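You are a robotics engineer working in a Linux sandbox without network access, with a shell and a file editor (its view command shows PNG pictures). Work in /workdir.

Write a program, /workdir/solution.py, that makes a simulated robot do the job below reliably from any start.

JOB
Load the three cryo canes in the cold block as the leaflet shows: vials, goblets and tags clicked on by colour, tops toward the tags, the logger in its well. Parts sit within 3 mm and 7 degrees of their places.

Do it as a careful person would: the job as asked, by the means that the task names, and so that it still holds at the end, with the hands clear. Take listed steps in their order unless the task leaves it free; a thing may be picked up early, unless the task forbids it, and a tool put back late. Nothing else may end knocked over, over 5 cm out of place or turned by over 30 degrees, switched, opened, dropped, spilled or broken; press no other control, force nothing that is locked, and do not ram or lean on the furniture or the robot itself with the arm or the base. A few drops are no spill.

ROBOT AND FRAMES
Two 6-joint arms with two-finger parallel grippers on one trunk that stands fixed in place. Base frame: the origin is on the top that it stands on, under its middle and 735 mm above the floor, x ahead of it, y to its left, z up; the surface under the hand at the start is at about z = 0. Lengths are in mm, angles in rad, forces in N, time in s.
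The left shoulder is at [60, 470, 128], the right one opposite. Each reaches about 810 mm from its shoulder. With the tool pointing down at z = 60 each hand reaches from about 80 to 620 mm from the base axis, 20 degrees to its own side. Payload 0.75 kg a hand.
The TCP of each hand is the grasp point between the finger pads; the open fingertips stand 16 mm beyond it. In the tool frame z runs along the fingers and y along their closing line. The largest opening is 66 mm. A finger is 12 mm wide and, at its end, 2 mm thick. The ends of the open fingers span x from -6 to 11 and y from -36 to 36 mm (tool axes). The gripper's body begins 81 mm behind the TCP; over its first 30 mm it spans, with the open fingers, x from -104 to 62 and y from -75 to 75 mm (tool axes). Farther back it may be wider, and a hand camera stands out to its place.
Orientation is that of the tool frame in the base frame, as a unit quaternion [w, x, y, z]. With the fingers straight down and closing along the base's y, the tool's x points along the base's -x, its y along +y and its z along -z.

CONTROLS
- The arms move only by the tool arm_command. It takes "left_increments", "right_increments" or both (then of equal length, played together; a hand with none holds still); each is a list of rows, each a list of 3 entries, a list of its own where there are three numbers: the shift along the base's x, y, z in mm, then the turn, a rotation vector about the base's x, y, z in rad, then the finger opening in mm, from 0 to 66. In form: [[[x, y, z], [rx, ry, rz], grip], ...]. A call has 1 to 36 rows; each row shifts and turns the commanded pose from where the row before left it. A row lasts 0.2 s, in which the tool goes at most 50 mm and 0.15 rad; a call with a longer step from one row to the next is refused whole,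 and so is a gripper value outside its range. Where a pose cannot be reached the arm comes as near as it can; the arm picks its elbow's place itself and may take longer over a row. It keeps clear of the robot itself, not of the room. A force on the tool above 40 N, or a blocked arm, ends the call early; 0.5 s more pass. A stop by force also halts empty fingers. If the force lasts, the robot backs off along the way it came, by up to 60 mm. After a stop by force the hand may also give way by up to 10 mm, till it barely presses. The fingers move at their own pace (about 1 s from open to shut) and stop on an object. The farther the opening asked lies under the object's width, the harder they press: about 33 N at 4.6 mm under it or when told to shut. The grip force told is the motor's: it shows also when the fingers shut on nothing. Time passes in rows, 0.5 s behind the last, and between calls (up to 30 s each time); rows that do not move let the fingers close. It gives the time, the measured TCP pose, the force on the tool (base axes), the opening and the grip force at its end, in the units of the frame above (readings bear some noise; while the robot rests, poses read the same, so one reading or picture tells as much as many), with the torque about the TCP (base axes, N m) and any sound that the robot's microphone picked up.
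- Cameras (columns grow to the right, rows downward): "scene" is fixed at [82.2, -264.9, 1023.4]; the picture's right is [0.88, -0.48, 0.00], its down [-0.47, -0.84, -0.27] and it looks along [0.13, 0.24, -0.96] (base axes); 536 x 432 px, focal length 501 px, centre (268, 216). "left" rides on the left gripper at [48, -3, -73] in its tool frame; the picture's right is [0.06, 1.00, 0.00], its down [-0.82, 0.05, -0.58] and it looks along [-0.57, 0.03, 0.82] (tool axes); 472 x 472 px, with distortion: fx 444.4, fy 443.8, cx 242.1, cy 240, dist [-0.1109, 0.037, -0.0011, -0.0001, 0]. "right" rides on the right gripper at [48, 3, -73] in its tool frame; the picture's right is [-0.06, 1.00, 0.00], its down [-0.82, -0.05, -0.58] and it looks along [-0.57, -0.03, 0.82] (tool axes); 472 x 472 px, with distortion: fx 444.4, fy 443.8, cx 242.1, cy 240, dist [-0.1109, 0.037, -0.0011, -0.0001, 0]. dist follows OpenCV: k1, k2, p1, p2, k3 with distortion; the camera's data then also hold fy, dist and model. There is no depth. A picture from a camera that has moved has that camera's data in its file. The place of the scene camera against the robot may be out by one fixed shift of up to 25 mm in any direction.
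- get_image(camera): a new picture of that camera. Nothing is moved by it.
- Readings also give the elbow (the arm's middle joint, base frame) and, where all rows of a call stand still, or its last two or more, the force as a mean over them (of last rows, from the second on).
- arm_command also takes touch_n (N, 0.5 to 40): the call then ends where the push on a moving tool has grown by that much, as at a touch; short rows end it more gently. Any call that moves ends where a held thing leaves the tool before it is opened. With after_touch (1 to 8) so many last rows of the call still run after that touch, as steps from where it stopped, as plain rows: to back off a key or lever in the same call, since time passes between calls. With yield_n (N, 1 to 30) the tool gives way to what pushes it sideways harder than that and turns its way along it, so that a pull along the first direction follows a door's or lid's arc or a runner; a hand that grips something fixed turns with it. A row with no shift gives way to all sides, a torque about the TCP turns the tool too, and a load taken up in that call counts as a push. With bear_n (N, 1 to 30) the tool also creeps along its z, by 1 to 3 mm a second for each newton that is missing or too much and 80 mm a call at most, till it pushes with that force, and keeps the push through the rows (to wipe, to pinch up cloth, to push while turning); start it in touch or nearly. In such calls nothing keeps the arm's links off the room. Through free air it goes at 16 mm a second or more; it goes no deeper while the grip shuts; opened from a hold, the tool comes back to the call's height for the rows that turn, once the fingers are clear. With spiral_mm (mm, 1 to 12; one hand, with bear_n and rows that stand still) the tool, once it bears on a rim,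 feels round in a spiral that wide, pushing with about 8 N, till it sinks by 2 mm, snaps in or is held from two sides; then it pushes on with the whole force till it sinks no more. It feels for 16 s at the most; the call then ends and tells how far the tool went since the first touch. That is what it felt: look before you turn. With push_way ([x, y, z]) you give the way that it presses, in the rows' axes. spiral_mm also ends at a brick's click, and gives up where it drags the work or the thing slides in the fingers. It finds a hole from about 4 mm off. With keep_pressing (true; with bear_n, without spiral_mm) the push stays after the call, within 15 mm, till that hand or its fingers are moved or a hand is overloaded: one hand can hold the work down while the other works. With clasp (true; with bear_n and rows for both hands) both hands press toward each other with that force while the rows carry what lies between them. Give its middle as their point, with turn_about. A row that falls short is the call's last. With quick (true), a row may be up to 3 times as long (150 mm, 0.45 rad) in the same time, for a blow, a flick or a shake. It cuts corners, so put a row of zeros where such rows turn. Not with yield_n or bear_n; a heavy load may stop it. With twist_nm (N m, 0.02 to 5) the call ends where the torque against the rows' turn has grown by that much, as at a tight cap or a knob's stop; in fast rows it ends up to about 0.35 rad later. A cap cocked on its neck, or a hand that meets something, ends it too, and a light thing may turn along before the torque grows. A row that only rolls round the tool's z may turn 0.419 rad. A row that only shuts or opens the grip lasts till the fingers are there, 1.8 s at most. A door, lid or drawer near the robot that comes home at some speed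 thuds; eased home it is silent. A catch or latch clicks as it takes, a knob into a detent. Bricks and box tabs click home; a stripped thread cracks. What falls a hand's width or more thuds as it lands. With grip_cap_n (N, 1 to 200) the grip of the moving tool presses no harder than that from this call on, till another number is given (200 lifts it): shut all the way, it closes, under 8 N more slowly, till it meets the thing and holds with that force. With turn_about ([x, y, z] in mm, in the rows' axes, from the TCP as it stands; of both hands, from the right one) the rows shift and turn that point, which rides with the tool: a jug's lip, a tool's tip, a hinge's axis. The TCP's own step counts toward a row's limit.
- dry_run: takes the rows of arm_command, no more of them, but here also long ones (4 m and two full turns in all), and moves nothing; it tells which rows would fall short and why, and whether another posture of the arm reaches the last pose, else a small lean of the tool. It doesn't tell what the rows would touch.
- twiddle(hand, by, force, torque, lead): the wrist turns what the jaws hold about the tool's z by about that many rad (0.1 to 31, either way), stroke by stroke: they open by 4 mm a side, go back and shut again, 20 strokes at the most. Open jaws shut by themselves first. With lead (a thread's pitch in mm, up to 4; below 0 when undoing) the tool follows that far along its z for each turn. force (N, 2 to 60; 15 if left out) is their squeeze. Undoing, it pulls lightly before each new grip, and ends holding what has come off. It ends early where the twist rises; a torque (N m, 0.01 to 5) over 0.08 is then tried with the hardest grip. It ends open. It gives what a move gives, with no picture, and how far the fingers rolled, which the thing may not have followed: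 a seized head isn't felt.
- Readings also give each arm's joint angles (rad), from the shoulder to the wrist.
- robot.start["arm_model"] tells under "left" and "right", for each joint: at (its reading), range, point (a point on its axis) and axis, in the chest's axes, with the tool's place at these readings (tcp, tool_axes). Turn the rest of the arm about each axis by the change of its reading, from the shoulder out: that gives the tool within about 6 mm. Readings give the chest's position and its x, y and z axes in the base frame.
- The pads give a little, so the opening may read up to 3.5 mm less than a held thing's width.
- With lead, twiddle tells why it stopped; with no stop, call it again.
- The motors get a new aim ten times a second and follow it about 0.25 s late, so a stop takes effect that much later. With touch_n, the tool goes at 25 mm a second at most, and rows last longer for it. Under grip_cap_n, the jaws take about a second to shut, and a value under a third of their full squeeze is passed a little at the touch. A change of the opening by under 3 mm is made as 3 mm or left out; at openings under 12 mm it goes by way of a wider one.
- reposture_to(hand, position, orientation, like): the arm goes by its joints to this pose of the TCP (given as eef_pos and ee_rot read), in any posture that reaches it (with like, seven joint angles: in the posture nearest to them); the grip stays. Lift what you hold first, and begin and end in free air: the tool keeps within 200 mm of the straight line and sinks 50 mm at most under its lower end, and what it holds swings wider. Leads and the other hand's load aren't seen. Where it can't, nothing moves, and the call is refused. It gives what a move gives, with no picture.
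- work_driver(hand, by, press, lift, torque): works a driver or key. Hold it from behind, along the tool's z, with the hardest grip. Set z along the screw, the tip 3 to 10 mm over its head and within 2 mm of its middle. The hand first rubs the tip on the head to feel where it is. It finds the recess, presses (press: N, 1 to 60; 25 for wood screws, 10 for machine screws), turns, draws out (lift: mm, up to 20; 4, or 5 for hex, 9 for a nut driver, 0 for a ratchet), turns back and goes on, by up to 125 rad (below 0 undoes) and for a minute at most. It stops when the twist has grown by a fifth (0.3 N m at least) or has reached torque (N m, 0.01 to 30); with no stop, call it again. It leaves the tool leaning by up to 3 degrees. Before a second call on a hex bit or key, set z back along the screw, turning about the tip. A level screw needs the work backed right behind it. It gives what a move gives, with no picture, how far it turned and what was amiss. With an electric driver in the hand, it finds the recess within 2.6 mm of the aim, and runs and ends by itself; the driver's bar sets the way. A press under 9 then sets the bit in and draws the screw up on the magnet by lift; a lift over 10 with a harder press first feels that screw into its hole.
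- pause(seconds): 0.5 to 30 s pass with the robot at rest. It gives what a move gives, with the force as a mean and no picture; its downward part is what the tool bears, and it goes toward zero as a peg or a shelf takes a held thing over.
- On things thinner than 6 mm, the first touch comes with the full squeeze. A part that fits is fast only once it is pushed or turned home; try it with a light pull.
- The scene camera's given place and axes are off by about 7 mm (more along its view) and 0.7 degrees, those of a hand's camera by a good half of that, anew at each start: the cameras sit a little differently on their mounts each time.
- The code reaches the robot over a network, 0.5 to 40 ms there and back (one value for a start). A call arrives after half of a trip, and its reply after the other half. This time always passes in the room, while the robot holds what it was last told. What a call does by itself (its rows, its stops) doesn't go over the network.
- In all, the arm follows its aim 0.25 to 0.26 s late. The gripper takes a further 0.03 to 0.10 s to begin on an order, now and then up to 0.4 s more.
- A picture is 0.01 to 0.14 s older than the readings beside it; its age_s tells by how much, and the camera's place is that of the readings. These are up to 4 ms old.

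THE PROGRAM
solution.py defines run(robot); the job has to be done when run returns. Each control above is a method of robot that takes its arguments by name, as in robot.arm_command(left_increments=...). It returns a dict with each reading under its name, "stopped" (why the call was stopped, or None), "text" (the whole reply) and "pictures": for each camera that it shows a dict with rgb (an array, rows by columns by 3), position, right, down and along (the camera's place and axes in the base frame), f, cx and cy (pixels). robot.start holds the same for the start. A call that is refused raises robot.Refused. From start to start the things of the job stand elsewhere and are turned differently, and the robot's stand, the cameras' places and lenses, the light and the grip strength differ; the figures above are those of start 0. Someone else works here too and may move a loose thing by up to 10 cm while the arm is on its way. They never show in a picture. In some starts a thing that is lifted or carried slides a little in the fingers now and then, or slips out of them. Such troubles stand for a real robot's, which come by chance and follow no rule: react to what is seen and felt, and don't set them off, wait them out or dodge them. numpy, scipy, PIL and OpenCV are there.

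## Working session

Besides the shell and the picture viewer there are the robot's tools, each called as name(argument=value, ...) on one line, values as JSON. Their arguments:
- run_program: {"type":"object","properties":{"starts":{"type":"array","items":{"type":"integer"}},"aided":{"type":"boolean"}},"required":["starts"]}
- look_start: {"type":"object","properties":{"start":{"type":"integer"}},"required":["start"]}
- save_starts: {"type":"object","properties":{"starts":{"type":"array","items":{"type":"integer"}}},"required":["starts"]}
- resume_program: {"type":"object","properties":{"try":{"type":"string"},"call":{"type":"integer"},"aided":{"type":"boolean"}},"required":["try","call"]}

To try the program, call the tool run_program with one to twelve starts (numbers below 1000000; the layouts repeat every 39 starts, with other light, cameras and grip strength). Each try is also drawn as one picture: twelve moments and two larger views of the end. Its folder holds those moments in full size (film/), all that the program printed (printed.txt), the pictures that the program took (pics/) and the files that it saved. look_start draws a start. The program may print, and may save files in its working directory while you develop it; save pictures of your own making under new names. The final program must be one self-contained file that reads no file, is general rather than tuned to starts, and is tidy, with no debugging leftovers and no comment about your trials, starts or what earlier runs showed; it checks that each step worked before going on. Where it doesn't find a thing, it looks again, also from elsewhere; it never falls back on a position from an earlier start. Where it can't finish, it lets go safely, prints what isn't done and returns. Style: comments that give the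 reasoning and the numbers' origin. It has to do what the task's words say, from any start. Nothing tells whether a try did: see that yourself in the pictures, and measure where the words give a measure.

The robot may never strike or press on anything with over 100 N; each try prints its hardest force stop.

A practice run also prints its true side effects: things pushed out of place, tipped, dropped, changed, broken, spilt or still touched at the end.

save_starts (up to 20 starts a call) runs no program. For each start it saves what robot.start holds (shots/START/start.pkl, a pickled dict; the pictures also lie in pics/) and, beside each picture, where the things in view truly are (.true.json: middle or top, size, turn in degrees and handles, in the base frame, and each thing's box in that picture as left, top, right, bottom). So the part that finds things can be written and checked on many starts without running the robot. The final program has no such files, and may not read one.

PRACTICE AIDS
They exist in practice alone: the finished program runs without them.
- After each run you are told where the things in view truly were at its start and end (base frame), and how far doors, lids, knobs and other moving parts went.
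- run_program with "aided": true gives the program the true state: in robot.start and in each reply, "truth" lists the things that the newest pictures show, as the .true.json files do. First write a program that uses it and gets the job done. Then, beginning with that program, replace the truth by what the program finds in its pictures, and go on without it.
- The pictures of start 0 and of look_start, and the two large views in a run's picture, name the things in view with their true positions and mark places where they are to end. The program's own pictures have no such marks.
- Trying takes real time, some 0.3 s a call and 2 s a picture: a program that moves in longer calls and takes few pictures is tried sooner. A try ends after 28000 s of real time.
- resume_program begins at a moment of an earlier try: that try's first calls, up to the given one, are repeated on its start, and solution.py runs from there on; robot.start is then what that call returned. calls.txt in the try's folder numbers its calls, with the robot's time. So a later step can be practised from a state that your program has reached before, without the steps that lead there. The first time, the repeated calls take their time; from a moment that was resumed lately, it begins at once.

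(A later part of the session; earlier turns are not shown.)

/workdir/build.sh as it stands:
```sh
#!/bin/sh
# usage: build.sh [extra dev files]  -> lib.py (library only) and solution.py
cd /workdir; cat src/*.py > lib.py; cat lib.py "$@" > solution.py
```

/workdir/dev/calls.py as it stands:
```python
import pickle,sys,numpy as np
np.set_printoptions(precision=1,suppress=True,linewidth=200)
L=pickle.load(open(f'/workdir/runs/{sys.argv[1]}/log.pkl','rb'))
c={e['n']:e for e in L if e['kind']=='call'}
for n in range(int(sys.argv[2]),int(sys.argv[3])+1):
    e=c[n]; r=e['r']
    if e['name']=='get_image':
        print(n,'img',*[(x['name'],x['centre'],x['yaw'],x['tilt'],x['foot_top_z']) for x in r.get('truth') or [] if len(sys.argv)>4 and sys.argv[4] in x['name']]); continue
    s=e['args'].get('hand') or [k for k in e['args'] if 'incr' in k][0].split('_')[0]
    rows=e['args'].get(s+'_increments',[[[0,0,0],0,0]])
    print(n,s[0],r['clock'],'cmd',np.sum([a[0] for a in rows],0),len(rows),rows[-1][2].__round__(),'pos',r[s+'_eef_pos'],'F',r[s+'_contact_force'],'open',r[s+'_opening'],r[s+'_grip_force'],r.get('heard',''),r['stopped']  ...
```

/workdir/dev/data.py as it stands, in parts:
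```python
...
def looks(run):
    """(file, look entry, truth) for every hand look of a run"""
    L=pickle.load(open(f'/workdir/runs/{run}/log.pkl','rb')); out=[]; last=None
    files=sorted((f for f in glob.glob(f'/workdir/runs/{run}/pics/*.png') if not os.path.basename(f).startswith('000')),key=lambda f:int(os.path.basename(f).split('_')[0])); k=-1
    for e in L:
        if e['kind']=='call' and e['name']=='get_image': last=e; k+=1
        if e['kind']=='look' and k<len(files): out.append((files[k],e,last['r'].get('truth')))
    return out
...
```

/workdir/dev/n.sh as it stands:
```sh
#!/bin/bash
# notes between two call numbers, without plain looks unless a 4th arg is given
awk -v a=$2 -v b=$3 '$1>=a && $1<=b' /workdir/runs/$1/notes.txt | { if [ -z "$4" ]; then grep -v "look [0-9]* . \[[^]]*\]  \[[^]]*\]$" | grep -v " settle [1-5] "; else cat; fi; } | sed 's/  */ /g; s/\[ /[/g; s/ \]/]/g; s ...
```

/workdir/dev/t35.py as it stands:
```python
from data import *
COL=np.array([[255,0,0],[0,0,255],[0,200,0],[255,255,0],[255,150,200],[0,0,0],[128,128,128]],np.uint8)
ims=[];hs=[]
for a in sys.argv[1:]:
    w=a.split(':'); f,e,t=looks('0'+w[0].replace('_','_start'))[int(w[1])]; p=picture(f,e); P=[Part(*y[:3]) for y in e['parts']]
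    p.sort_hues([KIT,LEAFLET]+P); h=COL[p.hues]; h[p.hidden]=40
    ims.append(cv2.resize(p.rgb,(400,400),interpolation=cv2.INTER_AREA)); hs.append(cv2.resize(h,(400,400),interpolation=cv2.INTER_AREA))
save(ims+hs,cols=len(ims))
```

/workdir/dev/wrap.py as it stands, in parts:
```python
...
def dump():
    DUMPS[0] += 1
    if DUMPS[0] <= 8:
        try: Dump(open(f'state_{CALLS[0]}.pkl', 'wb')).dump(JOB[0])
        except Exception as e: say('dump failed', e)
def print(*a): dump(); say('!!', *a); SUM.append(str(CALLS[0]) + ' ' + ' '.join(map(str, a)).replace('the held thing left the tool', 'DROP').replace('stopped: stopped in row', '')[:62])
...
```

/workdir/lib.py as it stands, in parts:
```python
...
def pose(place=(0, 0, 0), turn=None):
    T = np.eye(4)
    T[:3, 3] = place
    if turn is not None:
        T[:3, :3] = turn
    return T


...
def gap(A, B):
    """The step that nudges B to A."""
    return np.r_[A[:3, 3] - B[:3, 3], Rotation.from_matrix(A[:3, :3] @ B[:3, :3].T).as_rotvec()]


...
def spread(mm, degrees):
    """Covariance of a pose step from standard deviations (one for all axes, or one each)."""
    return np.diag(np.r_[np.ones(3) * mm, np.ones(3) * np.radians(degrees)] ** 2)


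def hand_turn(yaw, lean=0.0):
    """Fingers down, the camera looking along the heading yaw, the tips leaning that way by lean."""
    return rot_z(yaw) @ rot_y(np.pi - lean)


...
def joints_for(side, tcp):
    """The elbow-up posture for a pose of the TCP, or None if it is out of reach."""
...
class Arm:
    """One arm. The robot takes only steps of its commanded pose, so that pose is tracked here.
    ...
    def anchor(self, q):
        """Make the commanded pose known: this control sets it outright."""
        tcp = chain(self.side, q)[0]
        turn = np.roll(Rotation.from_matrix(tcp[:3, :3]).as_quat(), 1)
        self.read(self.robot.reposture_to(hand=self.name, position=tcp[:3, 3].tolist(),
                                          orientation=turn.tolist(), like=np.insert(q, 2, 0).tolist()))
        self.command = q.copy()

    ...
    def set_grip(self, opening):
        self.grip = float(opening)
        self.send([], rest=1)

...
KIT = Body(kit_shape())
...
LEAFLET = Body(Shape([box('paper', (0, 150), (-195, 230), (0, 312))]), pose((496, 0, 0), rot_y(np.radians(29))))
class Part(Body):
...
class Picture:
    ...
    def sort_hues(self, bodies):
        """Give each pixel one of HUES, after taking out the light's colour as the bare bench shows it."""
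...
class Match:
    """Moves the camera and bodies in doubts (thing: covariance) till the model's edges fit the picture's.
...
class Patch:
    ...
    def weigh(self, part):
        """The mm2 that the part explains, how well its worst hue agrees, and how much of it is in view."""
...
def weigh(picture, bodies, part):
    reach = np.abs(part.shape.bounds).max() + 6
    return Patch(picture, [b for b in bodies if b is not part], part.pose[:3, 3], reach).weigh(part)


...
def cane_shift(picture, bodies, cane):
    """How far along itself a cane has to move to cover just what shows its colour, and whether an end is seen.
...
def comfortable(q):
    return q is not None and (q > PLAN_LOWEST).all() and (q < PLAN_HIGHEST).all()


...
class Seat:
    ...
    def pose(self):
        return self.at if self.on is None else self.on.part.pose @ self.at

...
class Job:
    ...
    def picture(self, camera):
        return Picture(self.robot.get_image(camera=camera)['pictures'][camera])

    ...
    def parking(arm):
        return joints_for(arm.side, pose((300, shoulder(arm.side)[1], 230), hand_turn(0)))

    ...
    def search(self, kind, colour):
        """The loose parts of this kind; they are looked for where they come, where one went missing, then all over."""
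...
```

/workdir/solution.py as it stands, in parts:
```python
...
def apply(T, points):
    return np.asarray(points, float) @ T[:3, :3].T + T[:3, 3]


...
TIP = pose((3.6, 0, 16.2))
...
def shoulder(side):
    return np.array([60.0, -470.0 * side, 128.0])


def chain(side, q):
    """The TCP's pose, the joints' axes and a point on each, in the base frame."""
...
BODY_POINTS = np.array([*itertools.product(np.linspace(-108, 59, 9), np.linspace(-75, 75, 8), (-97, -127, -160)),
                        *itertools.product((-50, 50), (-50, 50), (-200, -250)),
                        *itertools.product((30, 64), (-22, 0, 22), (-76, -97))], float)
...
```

run_program(starts=[0,12,16,23,53,41,60,73], aided=true)

```text
start 0: the program ran to its end; ended at 1023 s after 637 calls; force stops 0; side effects: none; picture: runs/014_start0/film.png
truly, at the start (base frame, mm): red cane middle [325.0, -325.0, 22.0], turned 180.0 degrees; blue cane middle [325.0, -365.0, 22.0], turned 180.0 degrees; green cane middle [325.0, -285.0, 22.0], turned 180.0 degrees; temperature logger middle [419.0, -230.0, 31.0], turned -72.0 degrees; red vial middle [180.0, 167.0, 14.0], turned -125.0 degrees; red vial middle [272.0, 215.0, 14.0], turned 90.0 degrees; red vial middle [314.0, 135.0, 14.0], turned -90.0 degrees; red vial middle [382.0, 223.0, 14.0], turned 108.0 degrees; red vial middle [425.0, 197.0, 14.0], turned 102.0 degrees; blue vial middle [175.0, 255.0, 14.0], turned -23.0 degrees; blue vial middle [273.0, 120.0, 14.0], turned 90.0 degrees; blue vial middle [314.0, 215.0, 14.0], turned -90.0 degrees; blue vial middle [379.0, 141.0, 14.0], turned 86.0 degrees; blue vial middle [456.0, 141.0, 14.0], turned -21.0 degrees; straw goblet middle [397.0, -415.0, 14.0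], turned 180.0 degrees; red tag middle [365.0, 15.0, 15.0], turned -90.0 degrees
truly, at the end (base frame, mm): red cane middle [205.0, -80.0, 36.0], turned -90.0 degrees; blue cane middle [241.0, -79.0, 36.0], turned -90.0 degrees; green cane middle [276.0, -81.0, 36.0], turned -90.0 degrees; temperature logger middle [307.0, -205.0, 53.0], turned -73.0 degrees; red vial middle [205.0, 18.0, 38.0], turned -90.0 degrees; red vial middle [205.0, -88.0, 38.0], turned -90.0 degrees; red vial middle [205.0, -35.0, 38.0], turned -90.0 degrees; red vial middle [204.0, -194.0, 38.0], turned -90.0 degrees; red vial middle [205.0, -141.0, 38.0], turned -90.0 degrees; blue vial middle [241.0, -34.0, 38.0], turned -90.0 degrees; blue vial middle [240.0, -193.0, 38.0], turned -90.0 degrees; blue vial middle [241.0, 19.0, 38.0], turned -90.0 degrees; blue vial middle [240.0, -140.0, 38.0], turned -90.0 degrees; blue vial middle [241.0, -87.0, 38.0], turned -90.0 degrees; straw goblet middle [276.0, -149.0, 38.0], turned -90.0 degrees; straw goblet middle [277.0, -21.0, 38.0], turned -90.0 degrees
real 1164 cpu 139 calls 637 ['637 Not done: the green cane is not in its place.']

start 12: the program ran to its end; ended at 1368 s after 783 calls; force stops 0; side effects: none; picture: runs/014_start12/film.png
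truly, at the start (base frame, mm): red cane middle [325.0, -425.0, 22.0], turned 180.0 degrees; blue cane middle [325.0, -465.0, 22.0], turned 180.0 degrees; green cane middle [325.0, -385.0, 22.0], turned 180.0 degrees; temperature logger middle [475.0, -312.0, 31.0], turned -101.0 degrees; red vial middle [194.0, 53.0, 14.0], turned -89.0 degrees; red vial middle [272.0, 115.0, 14.0], turned 90.0 degrees; red vial middle [314.0, 35.0, 14.0], turned -90.0 degrees; red vial middle [356.0, 115.0, 14.0], turned -90.0 degrees; red vial middle [404.0, 210.0, 12.0], turned 86.0 degrees; blue vial middle [231.0, 173.0, 14.0], turned 20.0 degrees; blue vial middle [272.0, 17.0, 14.0], turned -83.0 degrees; blue vial middle [319.0, 198.0, 14.0], turned -50.0 degrees; blue vial middle [356.0, 35.0, 14.0], turned 90.0 degrees; blue vial middle [447.0, 29.0, 14.0], turned 90.0 degrees; straw goblet middle [245.0, -616.0, 6.0], turned 37.0 degrees; straw goblet middle [424.0, -543.0, 14.0], turned -156.0 degrees
truly, at the end (base frame, mm): red cane middle [204.0, -181.0, 36.0], turned -90.0 degrees; blue cane middle [240.0, -181.0, 36.0], turned -90.0 degrees; green cane middle [277.0, -181.0, 36.0], turned -90.0 degrees; temperature logger middle [308.0, -305.0, 53.0], turned -161.0 degrees; red vial middle [204.0, -83.0, 38.0], turned -90.0 degrees; red vial middle [204.0, -189.0, 38.0], turned -90.0 degrees; red vial middle [204.0, -136.0, 38.0], turned -89.0 degrees; red vial middle [204.0, -242.0, 38.0], turned -90.0 degrees; red vial middle [204.0, -295.0, 38.0], turned -90.0 degrees; blue vial middle [240.0, -83.0, 38.0], turned -90.0 degrees; blue vial middle [240.0, -189.0, 38.0], turned -90.0 degrees; blue vial middle [240.0, -295.0, 38.0], turned -90.0 degrees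; blue vial middle [240.0, -136.0, 38.0], turned -90.0 degrees; blue vial middle [240.0, -242.0, 38.0], turned -90.0 degrees; straw goblet middle [277.0, -249.0, 38.0], turned -90.0 degrees; straw goblet middle [277.0, -121.0, 38.0], turned -90.0 degrees
real 1470 cpu 278 calls 783 ['501 blue cane: it is not in its place', '518 blue cane: it could not be made out', '530 blue cane: it could not be made out', '543 blue cane: it could not be made out', '558 blue cane: it could not be made out', '575 blue cane: it could not be made out', '590 blue cane: it could not be made out', '602 blue cane: it could not be made out']

start 16: the program ran to its end; ended at 1112 s after 721 calls; force stops 2, the hardest at 41 N; side effects: none; picture: runs/014_start16/film.png
truly, at the start (base frame, mm): red cane middle [325.0, -175.0, 22.0], turned 180.0 degrees; blue cane middle [325.0, -215.0, 22.0], turned 180.0 degrees; green cane middle [325.0, -135.0, 22.0], turned 180.0 degrees; temperature logger middle [428.0, 25.0, 31.0], turned -145.0 degrees; red vial middle [224.0, 314.0, 14.0], turned 179.0 degrees; red vial middle [291.0, 505.0, 6.0], turned -19.0 degrees; red vial middle [314.0, 285.0, 14.0], turned -90.0 degrees; red vial middle [409.0, 440.0, 14.0], turned -40.0 degrees; red vial middle [464.0, 344.0, 14.0], turned -32.0 degrees; blue vial middle [196.0, 407.0, 14.0], turned -167.0 degrees; blue vial middle [272.0, 285.0, 14.0], turned -90.0 degrees; blue vial middle [340.0, 463.0, 6.0], turned 178.0 degrees; blue vial middle [356.0, 285.0, 14.0], turned 90.0 degrees; blue vial middle [438.0, 274.0, 14.0], turned 33.0 degrees; straw goblet middle [255.0, -243.0, 14.0], turned 2.0 degrees; straw goblet middle [413.0, -308.0, 14.0], turned -78.0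 degrees
truly, at the end (base frame, mm): red cane middle [205.0, 71.0, 36.0], turned -90.0 degrees; blue cane middle [241.0, 71.0, 36.0], turned -90.0 degrees; green cane middle [277.0, 69.0, 36.0], turned -90.0 degrees; temperature logger middle [309.0, -54.0, 53.0], turned -145.0 degrees; red vial middle [205.0, -43.0, 38.0], turned -90.0 degrees; red vial middle [205.0, 63.0, 38.0], turned -90.0 degrees; red vial middle [205.0, 169.0, 38.0], turned -90.0 degrees; red vial middle [205.0, 116.0, 38.0], turned -90.0 degrees; red vial middle [205.0, 10.0, 38.0], turned -90.0 degrees; blue vial middle [241.0, 10.0, 38.0], turned -90.0 degrees; blue vial middle [241.0, 169.0, 38.0], turned -90.0 degrees; blue vial middle [340.0, 463.0, 6.0], turned 178.0 degrees; blue vial middle [241.0, 116.0, 38.0], turned -90.0 degrees; blue vial middle [241.0, 63.0, 38.0], turned -90.0 degrees; straw goblet middle [277.0, 129.0, 38.0], turned -90.0 degrees; straw goblet middle [276.0, 6.0, 40.0], turned -90.0 degrees
, in pose
    return self.at if self.on is None else self.on.part.pose @ self.at
                                           ^^^^^^^^^^^^^^^^^
AttributeError: 'NoneType' object has no attribute 'pose'

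real 1246 cpu 167 calls 721 ['227 red vial no. 5: the fingers did not close on it', '243 red vial no. 5: the fingers did not close on it', '411 blue cane: it is not in its place', '425 blue cane: it could not be made out', '438 blue cane: it could not be made out', '451 blue cane: it could not be made out', '464 blue cane: it could not be made out', '475 blue cane: it could not be made out']

start 23: the program ran to its end; ended at 1050 s after 690 calls; force stops 1, the hardest at 40 N; side effects: none; picture: runs/014_start23/film.png
truly, at the start (base frame, mm): red cane middle [325.0, -275.0, 22.0], turned 180.0 degrees; blue cane middle [325.0, -315.0, 22.0], turned 180.0 degrees; green cane middle [325.0, -235.0, 22.0], turned 180.0 degrees; temperature logger middle [356.0, -177.0, 31.0], turned -142.0 degrees; red vial middle [218.0, 177.0, 14.0], turned -135.0 degrees; red vial middle [258.0, 326.0, 14.0], turned -60.0 degrees; red vial middle [314.0, 185.0, 14.0], turned -90.0 degrees; red vial middle [336.0, 327.0, 14.0], turned -47.0 degrees; red vial middle [487.0, 264.0, 13.0], turned -17.0 degrees; blue vial middle [230.0, 265.0, 14.0], turned -90.0 degrees; blue vial middle [272.0, 185.0, 14.0], turned -90.0 degrees; blue vial middle [314.0, 265.0, 14.0], turned -90.0 degrees; blue vial middle [373.0, 233.0, 14.0], turned 68.0 degrees; blue vial middle [467.0, 196.0, 14.0], turned -59.0 degrees; straw goblet middle [257.0, -365.0, 14.0], turned -180.0 degrees; straw goblet middle [471.0, -400.0, 14.0], turned -138.0 degrees
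truly, at the end (base frame, mm): red cane middle [205.0, -30.0, 36.0], turned -90.0 degrees; blue cane middle [241.0, -30.0, 36.0], turned -90.0 degrees; green cane middle [277.0, -29.0, 36.0], turned -90.0 degrees; temperature logger middle [308.0, -155.0, 53.0], turned -122.0 degrees; red vial middle [205.0, -91.0, 38.0], turned -89.0 degrees; red vial middle [205.0, 15.0, 38.0], turned -90.0 degrees; red vial middle [205.0, 68.0, 38.0], turned -90.0 degrees; red vial middle [205.0, -38.0, 38.0], turned -90.0 degrees; red vial middle [205.0, -144.0, 38.0], turned -90.0 degrees; blue vial middle [241.0, 68.0, 38.0], turned -90.0 degrees; blue vial middle [241.0, -144.0, 38.0], turned -90.0 degrees; blue vial middle [241.0, 15.0, 38.0], turned -90.0 degrees; blue vial middle [241.0, -38.0, 38.0], turned -90.0 degrees; blue vial middle [241.0, -91.0, 38.0], turned -90.0 degrees; straw goblet middle [277.0, 31.0, 38.0], turned -90.0 degrees; straw goblet middle [277.0, -97.0, 38.0], turned -90.0 degrees
real 1139 cpu 113 calls 690 ['281 red vial no. 5 tamped True', '298 blue vial no. 1: the fingers did not close on it', '690 Not done: the green cane is not in its place.']

start 53: the program ran to its end; ended at 1000 s after 673 calls; force stops 0; side effects: none; picture: runs/014_start53/film.png
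truly, at the start (base frame, mm): red cane middle [325.0, -325.0, 22.0], turned 180.0 degrees; blue cane middle [325.0, -365.0, 22.0], turned 180.0 degrees; green cane middle [325.0, -285.0, 22.0], turned 180.0 degrees; temperature logger middle [464.0, -233.0, 31.0], turned 163.0 degrees; red vial middle [230.0, 135.0, 14.0], turned -90.0 degrees; red vial middle [272.0, 215.0, 14.0], turned 90.0 degrees; red vial middle [314.0, 135.0, 14.0], turned -90.0 degrees; red vial middle [377.0, 281.0, 14.0], turned 90.0 degrees; red vial middle [420.0, 272.0, 14.0], turned 68.0 degrees; blue vial middle [182.0, 196.0, 14.0], turned 67.0 degrees; blue vial middle [272.0, 135.0, 14.0], turned -90.0 degrees; blue vial middle [315.0, 261.0, 14.0], turned 138.0 degrees; blue vial middle [356.0, 135.0, 14.0], turned 90.0 degrees; blue vial middle [464.0, 124.0, 14.0], turned 92.0 degrees; straw goblet middle [311.0, -547.0, 6.0], turned 39.0 degrees; straw goblet middle [397.0, -415.0, 14.0], turned 180.0 degrees
truly, at the end (base frame, mm): red cane middle [205.0, -81.0, 36.0], turned -90.0 degrees; blue cane middle [241.0, -80.0, 36.0], turned -90.0 degrees; green cane middle [277.0, -81.0, 36.0], turned -90.0 degrees; temperature logger middle [308.0, -205.0, 53.0], turned 123.0 degrees; red vial middle [205.0, 17.0, 38.0], turned -90.0 degrees; red vial middle [205.0, -195.0, 38.0], turned -90.0 degrees; red vial middle [205.0, -36.0, 38.0], turned -90.0 degrees; red vial middle [205.0, -142.0, 38.0], turned -90.0 degrees; red vial middle [205.0, -89.0, 38.0], turned -89.0 degrees; blue vial middle [241.0, -141.0, 38.0], turned -90.0 degrees; blue vial middle [241.0, 18.0, 38.0], turned -90.0 degrees; blue vial middle [241.0, -88.0, 38.0], turned -90.0 degrees; blue vial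 middle [241.0, -35.0, 38.0], turned -90.0 degrees; blue vial middle [241.0, -194.0, 38.0], turned -90.0 degrees; straw goblet middle [277.0, -149.0, 38.0], turned -90.0 degrees; straw goblet middle [277.0, -21.0, 38.0], turned -90.0 degrees
real 1150 cpu 121 calls 673 ['539 green goblet no. 2 tamped True']

start 41: the program ran to its end; ended at 926 s after 651 calls; force stops 0; side effects: none; picture: runs/014_start41/film.png
truly, at the start (base frame, mm): red cane middle [325.0, -325.0, 22.0], turned 180.0 degrees; blue cane middle [325.0, -365.0, 22.0], turned 180.0 degrees; green cane middle [325.0, -285.0, 22.0], turned 180.0 degrees; temperature logger middle [410.0, -212.0, 31.0], turned -4.0 degrees; red vial middle [137.0, 126.0, 6.0], turned -92.0 degrees; red vial middle [247.0, 297.0, 14.0], turned -169.0 degrees; red vial middle [314.0, 135.0, 14.0], turned -90.0 degrees; red vial middle [356.0, 215.0, 14.0], turned -90.0 degrees; red vial middle [407.0, 308.0, 12.0], turned 80.0 degrees; blue vial middle [196.0, 244.0, 14.0], turned 25.0 degrees; blue vial middle [272.0, 135.0, 14.0], turned -90.0 degrees; blue vial middle [296.0, 210.0, 14.0], turned -89.0 degrees; blue vial middle [356.0, 135.0, 14.0], turned 90.0 degrees; blue vial middle [398.0, 135.0, 14.0], turned -90.0 degrees; straw goblet middle [255.0, -493.0, 11.0], turned 117.0 degrees; straw goblet middle [403.0, -457.0, 14.0], turned 129.0 degrees
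truly, at the end (base frame, mm): red cane middle [205.0, -81.0, 36.0], turned -90.0 degrees; blue cane middle [240.0, -81.0, 36.0], turned -90.0 degrees; green cane middle [277.0, -81.0, 36.0], turned -90.0 degrees; temperature logger middle [308.0, -205.0, 53.0], turned -5.0 degrees; red vial middle [205.0, 17.0, 38.0], turned -90.0 degrees; red vial middle [205.0, -195.0, 38.0], turned -90.0 degrees; red vial middle [205.0, -36.0, 38.0], turned -90.0 degrees; red vial middle [205.0, -89.0, 38.0], turned -90.0 degrees; red vial middle [205.0, -142.0, 38.0], turned -90.0 degrees; blue vial middle [240.0, -195.0, 38.0], turned -90.0 degrees; blue vial middle [240.0, 17.0, 38.0], turned -90.0 degrees; blue vial middle [240.0, -89.0, 38.0], turned -90.0 degrees; blue vial middle [240.0, -36.0, 38.0], turned -90.0 degrees; blue vial middle [240.0, -142.0, 38.0], turned -90.0 degrees; straw goblet middle [277.0, -149.0, 38.0], turned -90.0 degrees; straw goblet middle [277.0, -21.0, 38.0], turned -90.0 degrees
real 1074 cpu 98 calls 651 ['478 green goblet no. 2: the fingers did not close on it', '581 blue tag tamped True']

start 60: the program ran to its end; ended at 1112 s after 743 calls; force stops 0; side effects: none; picture: runs/014_start60/film.png
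truly, at the start (base frame, mm): red cane middle [325.0, -175.0, 22.0], turned 180.0 degrees; blue cane middle [325.0, -215.0, 22.0], turned 180.0 degrees; green cane middle [325.0, -135.0, 22.0], turned 180.0 degrees; temperature logger middle [414.0, -65.0, 31.0], turned 177.0 degrees; red vial middle [224.0, 255.0, 14.0], turned -14.0 degrees; red vial middle [272.0, 455.0, 13.0], turned -82.0 degrees; red vial middle [314.0, 285.0, 14.0], turned -90.0 degrees; red vial middle [356.0, 365.0, 14.0], turned -90.0 degrees; red vial middle [467.0, 378.0, 14.0], turned 52.0 degrees; blue vial middle [189.0, 429.0, 14.0], turned 93.0 degrees; blue vial middle [272.0, 285.0, 14.0], turned -90.0 degrees; blue vial middle [358.0, 524.0, 6.0], turned 166.0 degrees; blue vial middle [356.0, 285.0, 14.0], turned 90.0 degrees; blue vial middle [417.0, 261.0, 14.0], turned -104.0 degrees; straw goblet middle [219.0, -370.0, 6.0], turned 170.0 degrees; straw goblet middle [409.0, -315.0, 14.0], turned 65.0 degrees
truly, at the end (base frame, mm): red cane middle [205.0, 70.0, 36.0], turned -90.0 degrees; blue cane middle [240.0, 71.0, 36.0], turned -90.0 degrees; green cane middle [277.0, 69.0, 36.0], turned -90.0 degrees; temperature logger middle [308.0, -56.0, 53.0], turned -163.0 degrees; red vial middle [205.0, -44.0, 38.0], turned -90.0 degrees; red vial middle [205.0, 9.0, 38.0], turned -90.0 degrees; red vial middle [204.0, 168.0, 38.0], turned -90.0 degrees; red vial middle [205.0, 115.0, 38.0], turned -90.0 degrees; red vial middle [205.0, 62.0, 38.0], turned -90.0 degrees; blue vial middle [189.0, 429.0, 14.0], turned 93.0 degrees; blue vial middle [240.0, 169.0, 38.0], turned -90.0 degrees; blue vial middle [240.0, 10.0, 38.0], turned -89.0 degrees; blue vial middle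 [240.0, 116.0, 38.0], turned -90.0 degrees; blue vial middle [240.0, 63.0, 38.0], turned -90.0 degrees; straw goblet middle [277.0, 1.0, 38.0], turned -90.0 degrees; straw goblet middle [277.0, 129.0, 38.0], turned -90.0 degrees
real 1233 cpu 184 calls 743 ['395 blue vial no. 4: the fingers did not close on it', '437 blue vial no. 5: it could not be made out', '463 blue vial no. 5: the fingers did not close on it', '491 blue vial no. 5: the fingers did not close on it', '526 blue vial no. 5: the fingers did not close on it', '529 blue vial no. 5: no free way for the left arm', '532 blue vial no. 5: no free way for the left arm', '535 blue vial no. 5: no free way for the left arm']

start 73: the program ran to its end; ended at 791 s after 561 calls; force stops 0; side effects: none; picture: runs/014_start73/film.png
truly, at the start (base frame, mm): red cane middle [325.0, -225.0, 22.0], turned 180.0 degrees; blue cane middle [325.0, -265.0, 22.0], turned 180.0 degrees; green cane middle [325.0, -185.0, 22.0], turned 180.0 degrees; temperature logger middle [406.0, -130.0, 31.0], turned 114.0 degrees; red vial middle [202.0, 220.0, 14.0], turned -153.0 degrees; red vial middle [272.0, 315.0, 14.0], turned 90.0 degrees; red vial middle [314.0, 235.0, 14.0], turned -90.0 degrees; red vial middle [356.0, 315.0, 14.0], turned -90.0 degrees; red vial middle [457.0, 309.0, 14.0], turned 86.0 degrees; blue vial middle [230.0, 315.0, 14.0], turned -90.0 degrees; blue vial middle [272.0, 235.0, 14.0], turned -90.0 degrees; blue vial middle [314.0, 315.0, 14.0], turned -90.0 degrees; blue vial middle [356.0, 235.0, 14.0], turned 90.0 degrees; blue vial middle [425.0, 186.0, 14.0], turned -180.0 degrees; straw goblet middle [291.0, -375.0, 13.0], turned 101.0 degrees; straw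 goblet middle [397.0, -315.0, 14.0], turned 180.0 degrees
truly, at the end (base frame, mm): red cane middle [205.0, 21.0, 36.0], turned -90.0 degrees; blue cane middle [241.0, 20.0, 36.0], turned -90.0 degrees; green cane middle [277.0, 19.0, 36.0], turned -90.0 degrees; temperature logger middle [308.0, -106.0, 53.0], turned 134.0 degrees; red vial middle [205.0, 119.0, 38.0], turned -90.0 degrees; red vial middle [205.0, 13.0, 38.0], turned -90.0 degrees; red vial middle [205.0, 66.0, 38.0], turned -90.0 degrees; red vial middle [205.0, -40.0, 38.0], turned -90.0 degrees; red vial middle [205.0, -93.0, 38.0], turned -90.0 degrees; blue vial middle [241.0, -41.0, 38.0], turned -90.0 degrees; blue vial middle [241.0, 118.0, 38.0], turned -90.0 degrees; blue vial middle [241.0, -94.0, 38.0], turned -90.0 degrees; blue vial middle [241.0, 65.0, 38.0], turned -90.0 degrees; blue vial middle [241.0, 12.0, 38.0], turned -90.0 degrees; straw goblet middle [277.0, 79.0, 38.0], turned -90.0 degrees; straw goblet middle [277.0, -49.0, 38.0], turned -90.0 degrees
real 877 cpu 68 calls 561 []
```

```bash
cd /workdir; for s in 0 12 16 23 60; do echo "-- $s"; grep -n "sighting .* cane False" runs/014_start$s/notes.txt | head -3; done; echo; dev/n.sh 014_start12 490 503 all | tail -8;  dev/n.sh 014_start16 400 412 all | tail -5; dev/n.sh 014_start0 628 640 all | grep -v "sighting [a-z]* \(vial\|tag\)"; echo; W=200 dev/n.sh 014_start60 380 530 | grep -v "sighting\|press\|heard" | head -50
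```

```text
-- 0
38:90    sighting blue cane False
291:612    sighting green cane False
316:620    sighting green cane False
-- 12
138:326    sighting blue cane False
212:499    sighting blue cane False
214:501    sighting blue cane False
-- 16
174:408    sighting blue cane False
176:411    sighting blue cane False
-- 23
43:103    sighting green cane False
49:108    sighting green cane False
58:116    sighting green cane False
-- 60

493 heard snap
493 press 34.0 calls 2 F [-1.7 1.6 26.5] clicked moved [0. 0. -0.2] at [240.1 -96.1 37.]
499 look 103 r [245. -93. 66.] [0.1 -0.2 0.1]
499 sighting blue vial [0. -0.1 -0.2 -0.2 -0. -0.]
499 sighting blue cane False
501 look 104 r [241. 29. 67.] [-0.6 0.1 0.1]
501 sighting blue cane False
501 !! blue cane: it is not in its place
408 sighting blue vial [-0.1 0.2 -0.3 0.4 0. 0.1]
408 sighting blue cane False
411 look 91 l [240. 30. 64.] [-0.2 0.1 0.2]
411 sighting blue cane False
411 !! blue cane: it is not in its place
628 look 139 r [229. -108. 155.] [-0.1 0.3 0.]
628 sighting red cane [-0.4 0.5 0.2 -0. 1.7 -0.1]
628 sighting blue cane [-0.2 0.6 0.1 -0. -1.1 -0.]
628 sighting green cane False
628 sighting logger [-2.6 -0.4 -0.2 -0.7 7.7 0.]
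630 look 140 r [276. 40. 65.] [0. 0. -0.1]
630 sighting green cane [-0.4 -0.8 0.3 0.1 0. -0.]
633 look 141 l [206. 132. 165.] [-0. 0.2 -0.1]
633 sighting red cane [-0.4 0.4 -0.2 -0. -0.2 -0.1]
633 sighting blue cane [0.1 0.7 0.1 0. -2.6 -0.]
633 sighting green cane [-0. -0.9 0.3 0. -2. -0.]
636 look 142 r [229. -107. 155.] [-0.2 0. 0.2]
636 sighting red cane [-0.4 0.5 0.2 -0. 1.6 -0.1]
636 sighting blue cane [-0.2 0.6 0.1 -0. -1. -0.]
636 sighting green cane False
636 sighting logger [-2.4 -0.6 -0.3 -1.3 7.3 0.]
637 !! Not done: the green cane is not in its place.

390 settle 10 2.2 [-1.2 0.9 7.9]
395 !! blue vial no. 4: the fingers did not close on it
400 look 85 l [150. 386. 186.] [-0.7 0.2 0.7] +blue vial[189. 379. 14.]
400 == blue vial no. 4 [240. -41.] left from [357. 473. 6.] cost 0.6 direct [-2.8 0. -0.] 26 lean [0, 0] t 587 2.5
407 look 87 l [356. 473. 19.] UNLOCATED [0. 0.1 -0.]
417 look 88 l [240. -43. 68.] [0.2 0.2 -0.] hold 0.93 [1.3 0.1 -3.] [89.3 0.1 -0.7] [-0.3 0.5 0.3]
419 look 89 l [240. -41. 47.] [-0.1 0.1 -0.] hold 0.9 [1.1 0. -2.6] [89.7 -0. -0.3] [-0.2 0.3 0.4]
420 look 90 l [240. -41. 47.] [0. 0. -0.1] hold 0.88 [1. 0. -2.4] [89.9 -0. -0.1] [-0.2 0.3 0.7]
429 == blue vial no. 5 [240. -94.] left from [189. 379. 14.] cost 12.0 direct [1. 0. -0.6] 26 lean [30, 30] t 638 13.2
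437 !! blue vial no. 5: it could not be made out
441 == blue vial no. 5 [240. -94.] left from [189. 379. 14.] cost 13.4 RELAY [380. -40. 14.] [2.6 0. 10.9] 26 lean [22, 23] t 670 15.7
458 settle 10 5.0 [2.2 -4.5 0.5]
463 !! blue vial no. 5: the fingers did not close on it
469 look 98 l [195. 322. 185.] [-0.1 0.3 -0.] +blue vial[189. 378. 14.]
469 == blue vial no. 5 [240. -94.] left from [189. 378. 14.] cost 16.4 direct [1. 0. -0.6] 26 lean [30, 30] t 715 18.5
486 settle 10 6.6 [0.4 -5.5 15.1]
491 !! blue vial no. 5: the fingers did not close on it
502 look 104 l [155. 342. 185.] [-0.1 -0.2 -0.] +blue vial[189. 379. 14.]
502 == blue vial no. 5 [240. -94.] left from [189. 379. 14.] cost 17.6 RELAY [380. -40. 14.] [2.6 0. 10.9] 26 lean [23, 23] t 774 21.6
521 settle 10 19.9 [-8.4 -11.8 64.1]
526 !! blue vial no. 5: the fingers did not close on it
529 !! blue vial no. 5: no free way for the left arm
```

```bash
cd /workdir/dev; export OMP_NUM_THREADS=1 OPENBLAS_NUM_THREADS=1; cat > t36.py <<'E'
from t32 import *
for run,k,colour in (('014_start12',103,'blue'),('014_start12',104,'blue'),('014_start16',91,'blue'),('014_start0',139,'green'),('014_start23',None,'green'),('014_start0',None,'blue')):
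    if k is None:
        n={'014_start23':103,'014_start0':90}[run]; k=[i for i,(f,e,t) in enumerate(looks(run)) if e['n']==n][0]
    f,e,t=looks(run)[k]; p=picture(f,e); P=[Part(*y[:3]) for y in e['parts']]; B=[KIT,LEAFLET]+P
    p.sort_hues(B); cane=[q for q in P if (q.kind,q.colour)==('cane',colour)][0]
    sh=cane_shift(p,B,cane)
    for share in (1.0,.4): m=Match(p,B,[cane],{cane:share**2*spread((1.2,1.2,.8),(.3,6,.5))})
    print(run,k,sh,round(m.score,2),np.round(weigh(p,B,cane),2))
E
python t36.py; python calls.py 014_start60 372 392; python calls.py 014_start60 444 460 | cut -c1-120
```

```text
014_start12 103 (np.float64(-48.0), np.True_) 0.79 [720.62   0.75   0.29]
014_start12 104 (np.float64(0.0), np.False_) 0.73 [562.99   0.94   0.12]
014_start16 91 (np.float64(-3.0), np.True_) 0.87 [720.62   0.93   0.17]
014_start0 139 (np.float64(16.0), np.True_) 0.74 [529.21   0.66   0.32]
014_start23 23 (np.float64(111.0), np.True_) 0.76 [-1632.66     0.3      0.8 ]
014_start0 22 (np.float64(-110.0), np.True_) 0.9 [585.51   0.57   0.77]
372 l 549.4 cmd [0 0 0] 1 66 pos [241.2, 63.8, 76.0] F [-1.8, 4.8, -0.9] open 65.4 0.0  
373 img
374 l 563.6 cmd [-51.5 374.5 -14.5] 21 66 pos [193.6, 431.1, 80.7] F [6.5, -2.7, 1.5] open 65.4 0.0  
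375 img
376 l 565.9 cmd [0 0 0] 1 60 pos [192.9, 431.3, 80.8] F [7.1, -1.4, 0.8] open 59.4 0.1  
377 l 566.8 cmd [ 6.2 -1.7  4.6] 2 60 pos [194.3, 431.6, 82.5] F [-3.8, 2.1, -3.1] open 59.4 0.0  
378 l 568.2 cmd [ -5.    1.4 -40.4] 4 60 pos [192.2, 431.8, 48.2] F [0.3, -0.1, 5.2] open 59.4 0.1  
379 img
380 l 569.3 cmd [-0.3 -0.  -7. ] 2 60 pos [191.9, 431.9, 47.7] F [1.3, 0.3, 4.7] open 59.4 0.1  
381 l 570.1 cmd [ 1.  -0.9 -2.9] 1 60 pos [191.9, 431.9, 47.7] F [1.0, 0.2, 4.9] open 59.4 0.1  
382 l 570.8 cmd [ 0.9 -0.9 -2.9] 1 60 pos [191.9, 431.9, 47.7] F [0.7, 0.7, 4.2] open 59.4 0.0  
383 l 571.5 cmd [ 0.8 -0.9 -3. ] 1 60 pos [191.9, 431.9, 47.7] F [0.8, 0.4, 5.3] open 59.4 0.0  
384 l 572.3 cmd [ 0.8 -0.9 -3. ] 1 60 pos [191.9, 431.9, 47.7] F [1.3, -0.1, 5.3] open 59.4 0.0  
385 l 573.0 cmd [ 0.7 -0.9 -3. ] 1 60 pos [191.9, 431.9, 47.7] F [0.4, -0.1, 4.7] open 59.4 0.0  
386 l 573.7 cmd [ 0.7 -0.8 -3.1] 1 60 pos [191.9, 431.9, 47.7] F [0.3, -0.1, 5.0] open 59.4 0.1  
387 l 574.5 cmd [ 0.6 -0.8 -3.1] 1 60 pos [191.9, 431.9, 47.7] F [1.0, -0.1, 4.8] open 59.4 0.1  
388 l 575.2 cmd [ 0.5 -0.8 -3.1] 1 60 pos [191.9, 431.9, 47.7] F [1.7, -0.1, 5.7] open 59.4 0.1  
389 l 576.0 cmd [ 0.5 -0.8 -3.2] 1 60 pos [191.9, 431.9, 47.7] F [0.3, -1.4, 4.8] open 59.4 0.1  
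390 l 576.7 cmd [ 0.4 -0.8 -3.2] 1 60 pos [191.9, 431.9, 47.7] F [1.0, 0.6, 4.5] open 59.4 0.0  
391 l 577.6 cmd [-7.6  8.7 21.1] 5 60 pos [191.7, 432.0, 47.8] F [3.8, -0.3, -0.1] open 59.4 0.0  
392 l 578.4 cmd [ -1.6  -0.2 -15.7] 1 60 pos [191.7, 432.0, 47.8] F [3.4, -0.5, -0.6] open 59.4 0.0  
444 l 689.3 cmd [0 0 0] 1 26 pos [199.3, 398.4, 82.6] F [4.6, -6.1, 0.9] open 26.0 0.1  
445 l 690.4 cmd [-0.6 -0.   0. ] 3 26 pos [199.0, 398.6, 82.7] F [3.7, -5.3, -2.3] open 26.0 0.1  
446 l 692.0 cmd [  0.5   1.9 -39.7] 5 26 pos [200.9, 400.4, 45.1] F [0.7, -2.1, 4.1] open 26.0 0.0  
447 img
448 l 693.3 cmd [ 1.  -1.  -5.1] 3 26 pos [200.9, 399.6, 38.6] F [3.1, -2.8, 0.8] open 26.0 0.1  
449 l 694.0 cmd [-10.7  15.2  -0.2] 1 26 pos [196.7, 406.0, 36.9] F [3.5, -4.5, -2.2] open 26.0 0.1  
450 l 694.8 cmd [-2.7  4.4 -1.5] 1 26 pos [196.4, 406.4, 37.1] F [3.0, -3.1, -2.7] open 26.0 0.0  
451 l 695.5 cmd [-2.5  4.  -1.3] 1 26 pos [196.4, 406.4, 37.1] F [2.4, -2.9, -2.8] open 26.0 0.1  
452 l 696.2 cmd [-2.6  4.  -1.2] 1 26 pos [196.4, 406.4, 37.1] F [2.3, -3.2, -1.9] open 26.0 0.1  
453 l 697.0 cmd [-2.6  3.9 -1.2] 1 26 pos [196.4, 406.4, 37.1] F [2.7, -3.8, -1.8] open 26.0 0.0  
454 l 697.7 cmd [-2.7  3.9 -1.2] 1 26 pos [196.4, 406.4, 37.1] F [2.8, -3.2, -2.4] open 26.0 0.1  
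455 l 698.5 cmd [-2.8  3.8 -1.1] 1 26 pos [196.4, 406.4, 37.1] F [2.6, -2.6, -2.1] open 26.0 0.1  
456 l 699.2 cmd [-2.9  3.7 -1.1] 1 26 pos [196.4, 406.4, 37.1] F [2.3, -2.7, -2.2] open 26.0 0.0  
457 l 699.9 cmd [-3.   3.7 -1. ] 1 26 pos [196.4, 406.4, 37.1] F [3.2, -3.5, -3.1] open 26.0 0.1  
458 l 700.6 cmd [-3.   3.6 -1. ] 1 26 pos [196.4, 406.4, 37.1] F [3.0, -3.2, -2.8] open 26.0 0.1  
459 l 702.3 cmd [ 35.5 -50.3   1.9] 5 26 pos [229.2, 357.1, 39.8] F [2.1, -3.9, 2.6] open 26.0 0.0  
460 l 703.2 cmd [-43.6  46.   -4.6] 2 26 pos [193.2, 396.9, 35.8] F [4.5, -5.5, -3.2] open 26.0 0.1  
```

```bash
cd /workdir/dev; export OMP_NUM_THREADS=1 OPENBLAS_NUM_THREADS=1; cat > t37.py <<'E'
from data import *
L=pickle.load(open('/workdir/runs/014_start60/log.pkl','rb'))
c={e['n']:e for e in L if e['kind']=='call'}
for n in (378,380,390,450,458,486,521):
    r=c[n]['r']; q=np.delete(np.array(r['left_joint angles']),2); T=chain(-1.0,q)[0]; P=apply(T@TIP,BODY_POINTS)
    d=np.linalg.norm(P[:,:2]-shoulder(-1.0)[:2],axis=1); print(n,q,T[:3,3].round(),'x',T[:3,0],'z',T[:3,2],'body',d.min().round(),P[d.argmin(),2].round())
print(c[390]['r']['text'][:600])
E
python t37.py; grep -l "dry_run" /workdir/runs/*/solution.py | head; python t35.py 14_23:23 14_12:103 14_0:139
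```

```text
378 [ 0.3  -0.56  2.71 -0.02  1.    0.37] [192. 432.  48.] x [-1.   -0.06  0.01] z [-0.02  0.02 -1.  ] body 68.0 110.0
380 [ 0.3  -0.55  2.72 -0.02  1.    0.37] [192. 432.  48.] x [-1.   -0.06  0.02] z [-0.02  0.02 -1.  ] body 67.0 109.0
390 [ 0.3  -0.55  2.72 -0.02  1.    0.37] [192. 432.  48.] x [-1.   -0.06  0.02] z [-0.02  0.02 -1.  ] body 67.0 109.0
450 [ 0.82 -0.19  2.57 -0.31  1.15 -0.5 ] [196. 406.  37.] x [-0.05  0.89  0.45] z [-0.03  0.45 -0.89] body 78.0 138.0
458 [ 0.82 -0.19  2.57 -0.31  1.15 -0.5 ] [196. 406.  37.] x [-0.05  0.89  0.45] z [-0.03  0.45 -0.89] body 78.0 138.0
486 [ 0.8  -0.19  2.53 -0.32  1.27 -0.4 ] [195. 416.  53.] x [-0.18  0.84  0.52] z [-0.08  0.51 -0.86] body 81.0 153.0
521 [ 0.25 -0.73  2.6   0.09  1.26  0.58] [184. 422. 104.] x [-0.94 -0.35  0.04] z [-0.01 -0.08 -1.  ] body 40.0 181.0
clock: 576.7
left_eef_pos: [191.9, 431.9, 47.7]
left_ee_rot: [-0.008, -0.03, 0.999, 0.012]
left_contact_force: [1.0, 0.6, 4.5]
left_wrist_torque: [0.01, 0.24, 0.04]
left_opening: 59.4
left_grip_force: 0.0
left_joint angles: [0.305, -0.553, 0.0, 2.716, -0.021, 1.004, 0.374]
left_elbow: [-42.2, 502.0, 414.3]
left hand out of reach, approached as far as the arm can: row 1 (row 1: the arm would meet the robot's body; short by 4.0 mm and 0.0 rad)
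right_eef_pos: [299.9, -469.2, 229.7]
right_ee_rot: [0.001, 0.003, 1.0, -0.001]
right_contact_force: [6.3, -0.2, 2.3]
right_wrist_torque: [-0.01, -0.03, 0
```

View /workdir/v/a.png

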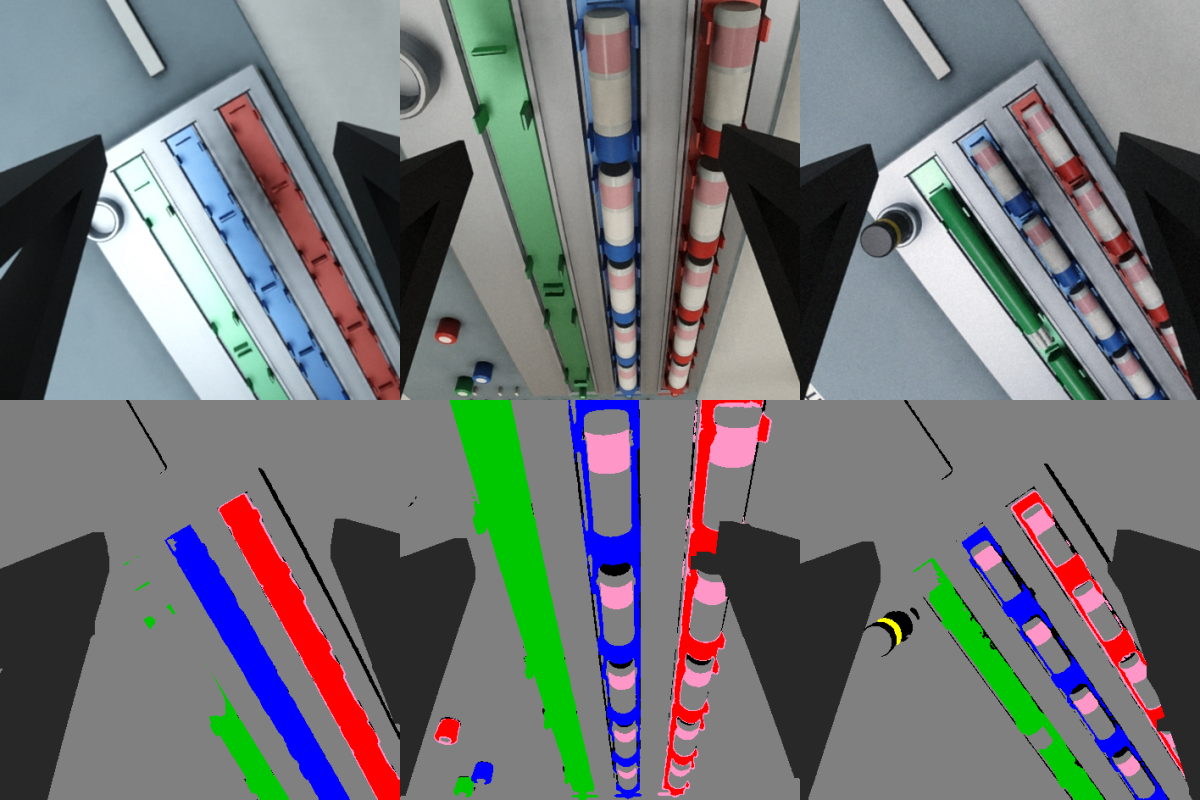

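```bash
cd /workdir; cat > dev/x2.py <<'E'
import pickle
def run(robot):
    arm = Arm(robot, 'left'); arm.anchor(Job.parking(arm)); out = []
    for opening, z, leans in ((26, 28, (0, -15, 15, -30, 30)), (60, 28, (0,)), (26, 80, (0, -20, 20)), (66, 80, (0,)), (66, 190, (0, -20))):
        arm.set_grip(opening)
        for bearing in (-20, -80):
            for yaw in range(-180, 180, 30):
                for lean in leans:
                    b = np.radians(bearing); turn = hand_turn(b + np.radians(yaw), np.radians(lean))
                    tcps = [pose(shoulder(-1.0) * [1, 1, 0] + [r * np.cos(b), r * np.sin(b), z], turn) for r in range(270, 69, -10)]
                    q = joints_for(-1.0, tcps[0])
                    if not comfortable(q): continue
                    path = [chain(-1.0, arm.command + (q - arm.command) * k / 8)[0] for k in range(9)] + tcps[1:]
                    rows = [[gap(n, a)[:3].tolist(), gap(n, a)[3:].tolist(), opening] for a, n in zip(path, path[1:])]
                    r = robot.dry_run(left_increments=rows)
                    out.append((opening, z, bearing, yaw, lean, tcps, {k: v for k, v in r.items() if k != 'pictures'}))
    pickle.dump(out, open('survey.pkl', 'wb')); print(len(out))
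E
./build.sh dev/x2.py
```

```text
(no output)
```

run_program(starts=[60], aided=true)

```text
start 60: the program ran to its end; ended at 15 s after 268 calls; force stops 0; side effects: none; picture: runs/015_start60/film.png
truly, at the start (base frame, mm): red cane middle [325.0, -175.0, 22.0], turned 180.0 degrees; blue cane middle [325.0, -215.0, 22.0], turned 180.0 degrees; green cane middle [325.0, -135.0, 22.0], turned 180.0 degrees; temperature logger middle [414.0, -65.0, 31.0], turned 177.0 degrees; red vial middle [224.0, 255.0, 14.0], turned -14.0 degrees; red vial middle [272.0, 455.0, 13.0], turned -82.0 degrees; red vial middle [314.0, 285.0, 14.0], turned -90.0 degrees; red vial middle [356.0, 365.0, 14.0], turned -90.0 degrees; red vial middle [467.0, 378.0, 14.0], turned 52.0 degrees; blue vial middle [189.0, 429.0, 14.0], turned 93.0 degrees; blue vial middle [272.0, 285.0, 14.0], turned -90.0 degrees; blue vial middle [358.0, 524.0, 6.0], turned 166.0 degrees; blue vial middle [356.0, 285.0, 14.0], turned 90.0 degrees; blue vial middle [417.0, 261.0, 14.0], turned -104.0 degrees; straw goblet middle [219.0, -370.0, 6.0], turned 170.0 degrees; straw goblet middle [409.0, -315.0, 14.0], turned 65.0 degrees
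truly, at the end (base frame, mm): red cane middle [325.0, -175.0, 22.0], turned 180.0 degrees; blue cane middle [325.0, -215.0, 22.0], turned 180.0 degrees; green cane middle [325.0, -135.0, 22.0], turned 180.0 degrees; temperature logger middle [414.0, -65.0, 31.0], turned 177.0 degrees; red vial middle [224.0, 255.0, 14.0], turned -14.0 degrees; red vial middle [272.0, 455.0, 13.0], turned -82.0 degrees; red vial middle [314.0, 285.0, 14.0], turned -90.0 degrees; red vial middle [356.0, 365.0, 14.0], turned -90.0 degrees; red vial middle [467.0, 378.0, 14.0], turned 52.0 degrees; blue vial middle [189.0, 429.0, 14.0], turned 93.0 degrees; blue vial middle [272.0, 285.0, 14.0], turned -90.0 degrees; blue vial middle [358.0, 524.0, 6.0], turned 166.0 degrees; blue vial middle [356.0, 285.0, 14.0], turned 90.0 degrees; blue vial middle [417.0, 261.0, 14.0], turned -104.0 degrees; straw goblet middle [219.0, -370.0, 6.0], turned 170.0 degrees; straw goblet middle [409.0, -315.0, 14.0], turned 65.0 degrees
262
```

```bash
cd /workdir/dev; export OMP_NUM_THREADS=1; cat > t38.py <<'E'
from data import *
import re
D=pickle.load(open('/workdir/runs/015_start60/survey.pkl','rb'))
print(list(D[0][-1])); print(D[0][-1]['text'][:900]); print(D[31][-1]['text'][:500])
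E
python t38.py
```

```text
['stopped', 'text', 'left hand would fall short', 'truth']
left hand would fall short: row 21, 22, 23, 24, 25, 26, 27, 28 (row 21: the arm would meet the robot's body; short by 13.0 mm and 0.0 rad; no clear posture reaches the last pose from here)
left hand would fall short: row 18, 19, 20, 21, 22, 23, 24, 26, 27, 28 (row 18: the arm would meet the robot's body; short by 4.0 mm and 0.0 rad; no clear posture reaches the last pose from here)
```

```bash
cd /workdir/dev; export OMP_NUM_THREADS=1; cat > t38.py <<'E'
from data import *
import re, collections
D=pickle.load(open('/workdir/runs/015_start60/survey.pkl','rb'))
T=collections.defaultdict(dict); why=collections.Counter(); S=[]
for o,z,b,yaw,lean,tcps,r in D:
    t=r.get('left hand would fall short')
    if not t: lim=60; why[r['text'][:60]]+=1
    else:
        rows=[int(x) for x in re.findall(r'\d+',t.split('(')[0])]; why[re.search(r'row \d+: ([^;]*)',t)[1][:50]]+=1
        lim=270-10*(rows[0]-8) if rows[0]>=8 else -1
        if lim>0 and 'body' in t: S.append((o,tcps[rows[0]-8],tcps[max(rows[0]-9,0)]))
    T[o,z,lean,b][yaw]=lim
print(why)
for k in sorted(T): print(k,' '.join('%4s'%T[k].get(y,'') for y in range(-180,180,30)))
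pickle.dump(S,open('S.pkl','wb'))
E
python t38.py
```

```text
Counter({"the arm would meet the robot's body": 218, 'every row is in reach': 44})
(26, 28, -30, -80)       240  190  170  130  120  110  120  130  170  180  240
(26, 28, -30, -20)       240  200  170  140  130  120  120  140  170  190  230
(26, 28, -15, -80)       170  150  140  140  130  110  130  130  140  150  160
(26, 28, -15, -20)       170  160  150  150  140  120  130  150  150  160  160
(26, 28, 0, -80)       140  140  140  140  140  130  140  140  140  140  140
(26, 28, 0, -20)       140  160  150  150  150  140  140  160  150  150  150
(26, 28, 15, -80)       130  130  140  150  150  170  170  150  140  140  130
(26, 28, 15, -20)       130  150  150  160  160  170  170  160  150  150  140
(26, 28, 30, -80)       120  130  170  180  180       180  190  170  130  120
(26, 28, 30, -20)       120  130  160  190  180       180  190  170  140  130
(26, 80, -20, -80)       120  130  130  120  120  110  110  120  120  130  130
(26, 80, -20, -20)       130  130  130  130  130  120  130  130  130  130  130
(26, 80, 0, -80)       110  120  120  120  120  110  110  120  120  120  120
(26, 80, 0, -20)       120  130  130  130  130  120  130  130  130  130  130
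(26, 80, 20, -80)       110  120  120  130  130  120  120  130  130  120  120
(26, 80, 20, -20)       120  130  130  140  130  120  130  140  130  130  130
(60, 28, 0, -80)       150  160  160  160  150  130  150  160  160  160  150
(60, 28, 0, -20)       150  170  170  170  160  130  140  170  170  170  160
(66, 80, 0, -80)       120  140  140  140  130  110  130  130  140  140  130
(66, 80, 0, -20)       120  150  150  150  140  120  130  150  150  150  130
(66, 190, -20, -80)        60   60   60   60   60   60   60   60   60   60   60
(66, 190, -20, -20)        60   60   60   60   60   60   60   60   60   60   60
(66, 190, 0, -80)        60   60   60   60   60   60   60   60   60   60   60
(66, 190, 0, -20)        60   60   60   60   60   60   60   60   60   60   60
```

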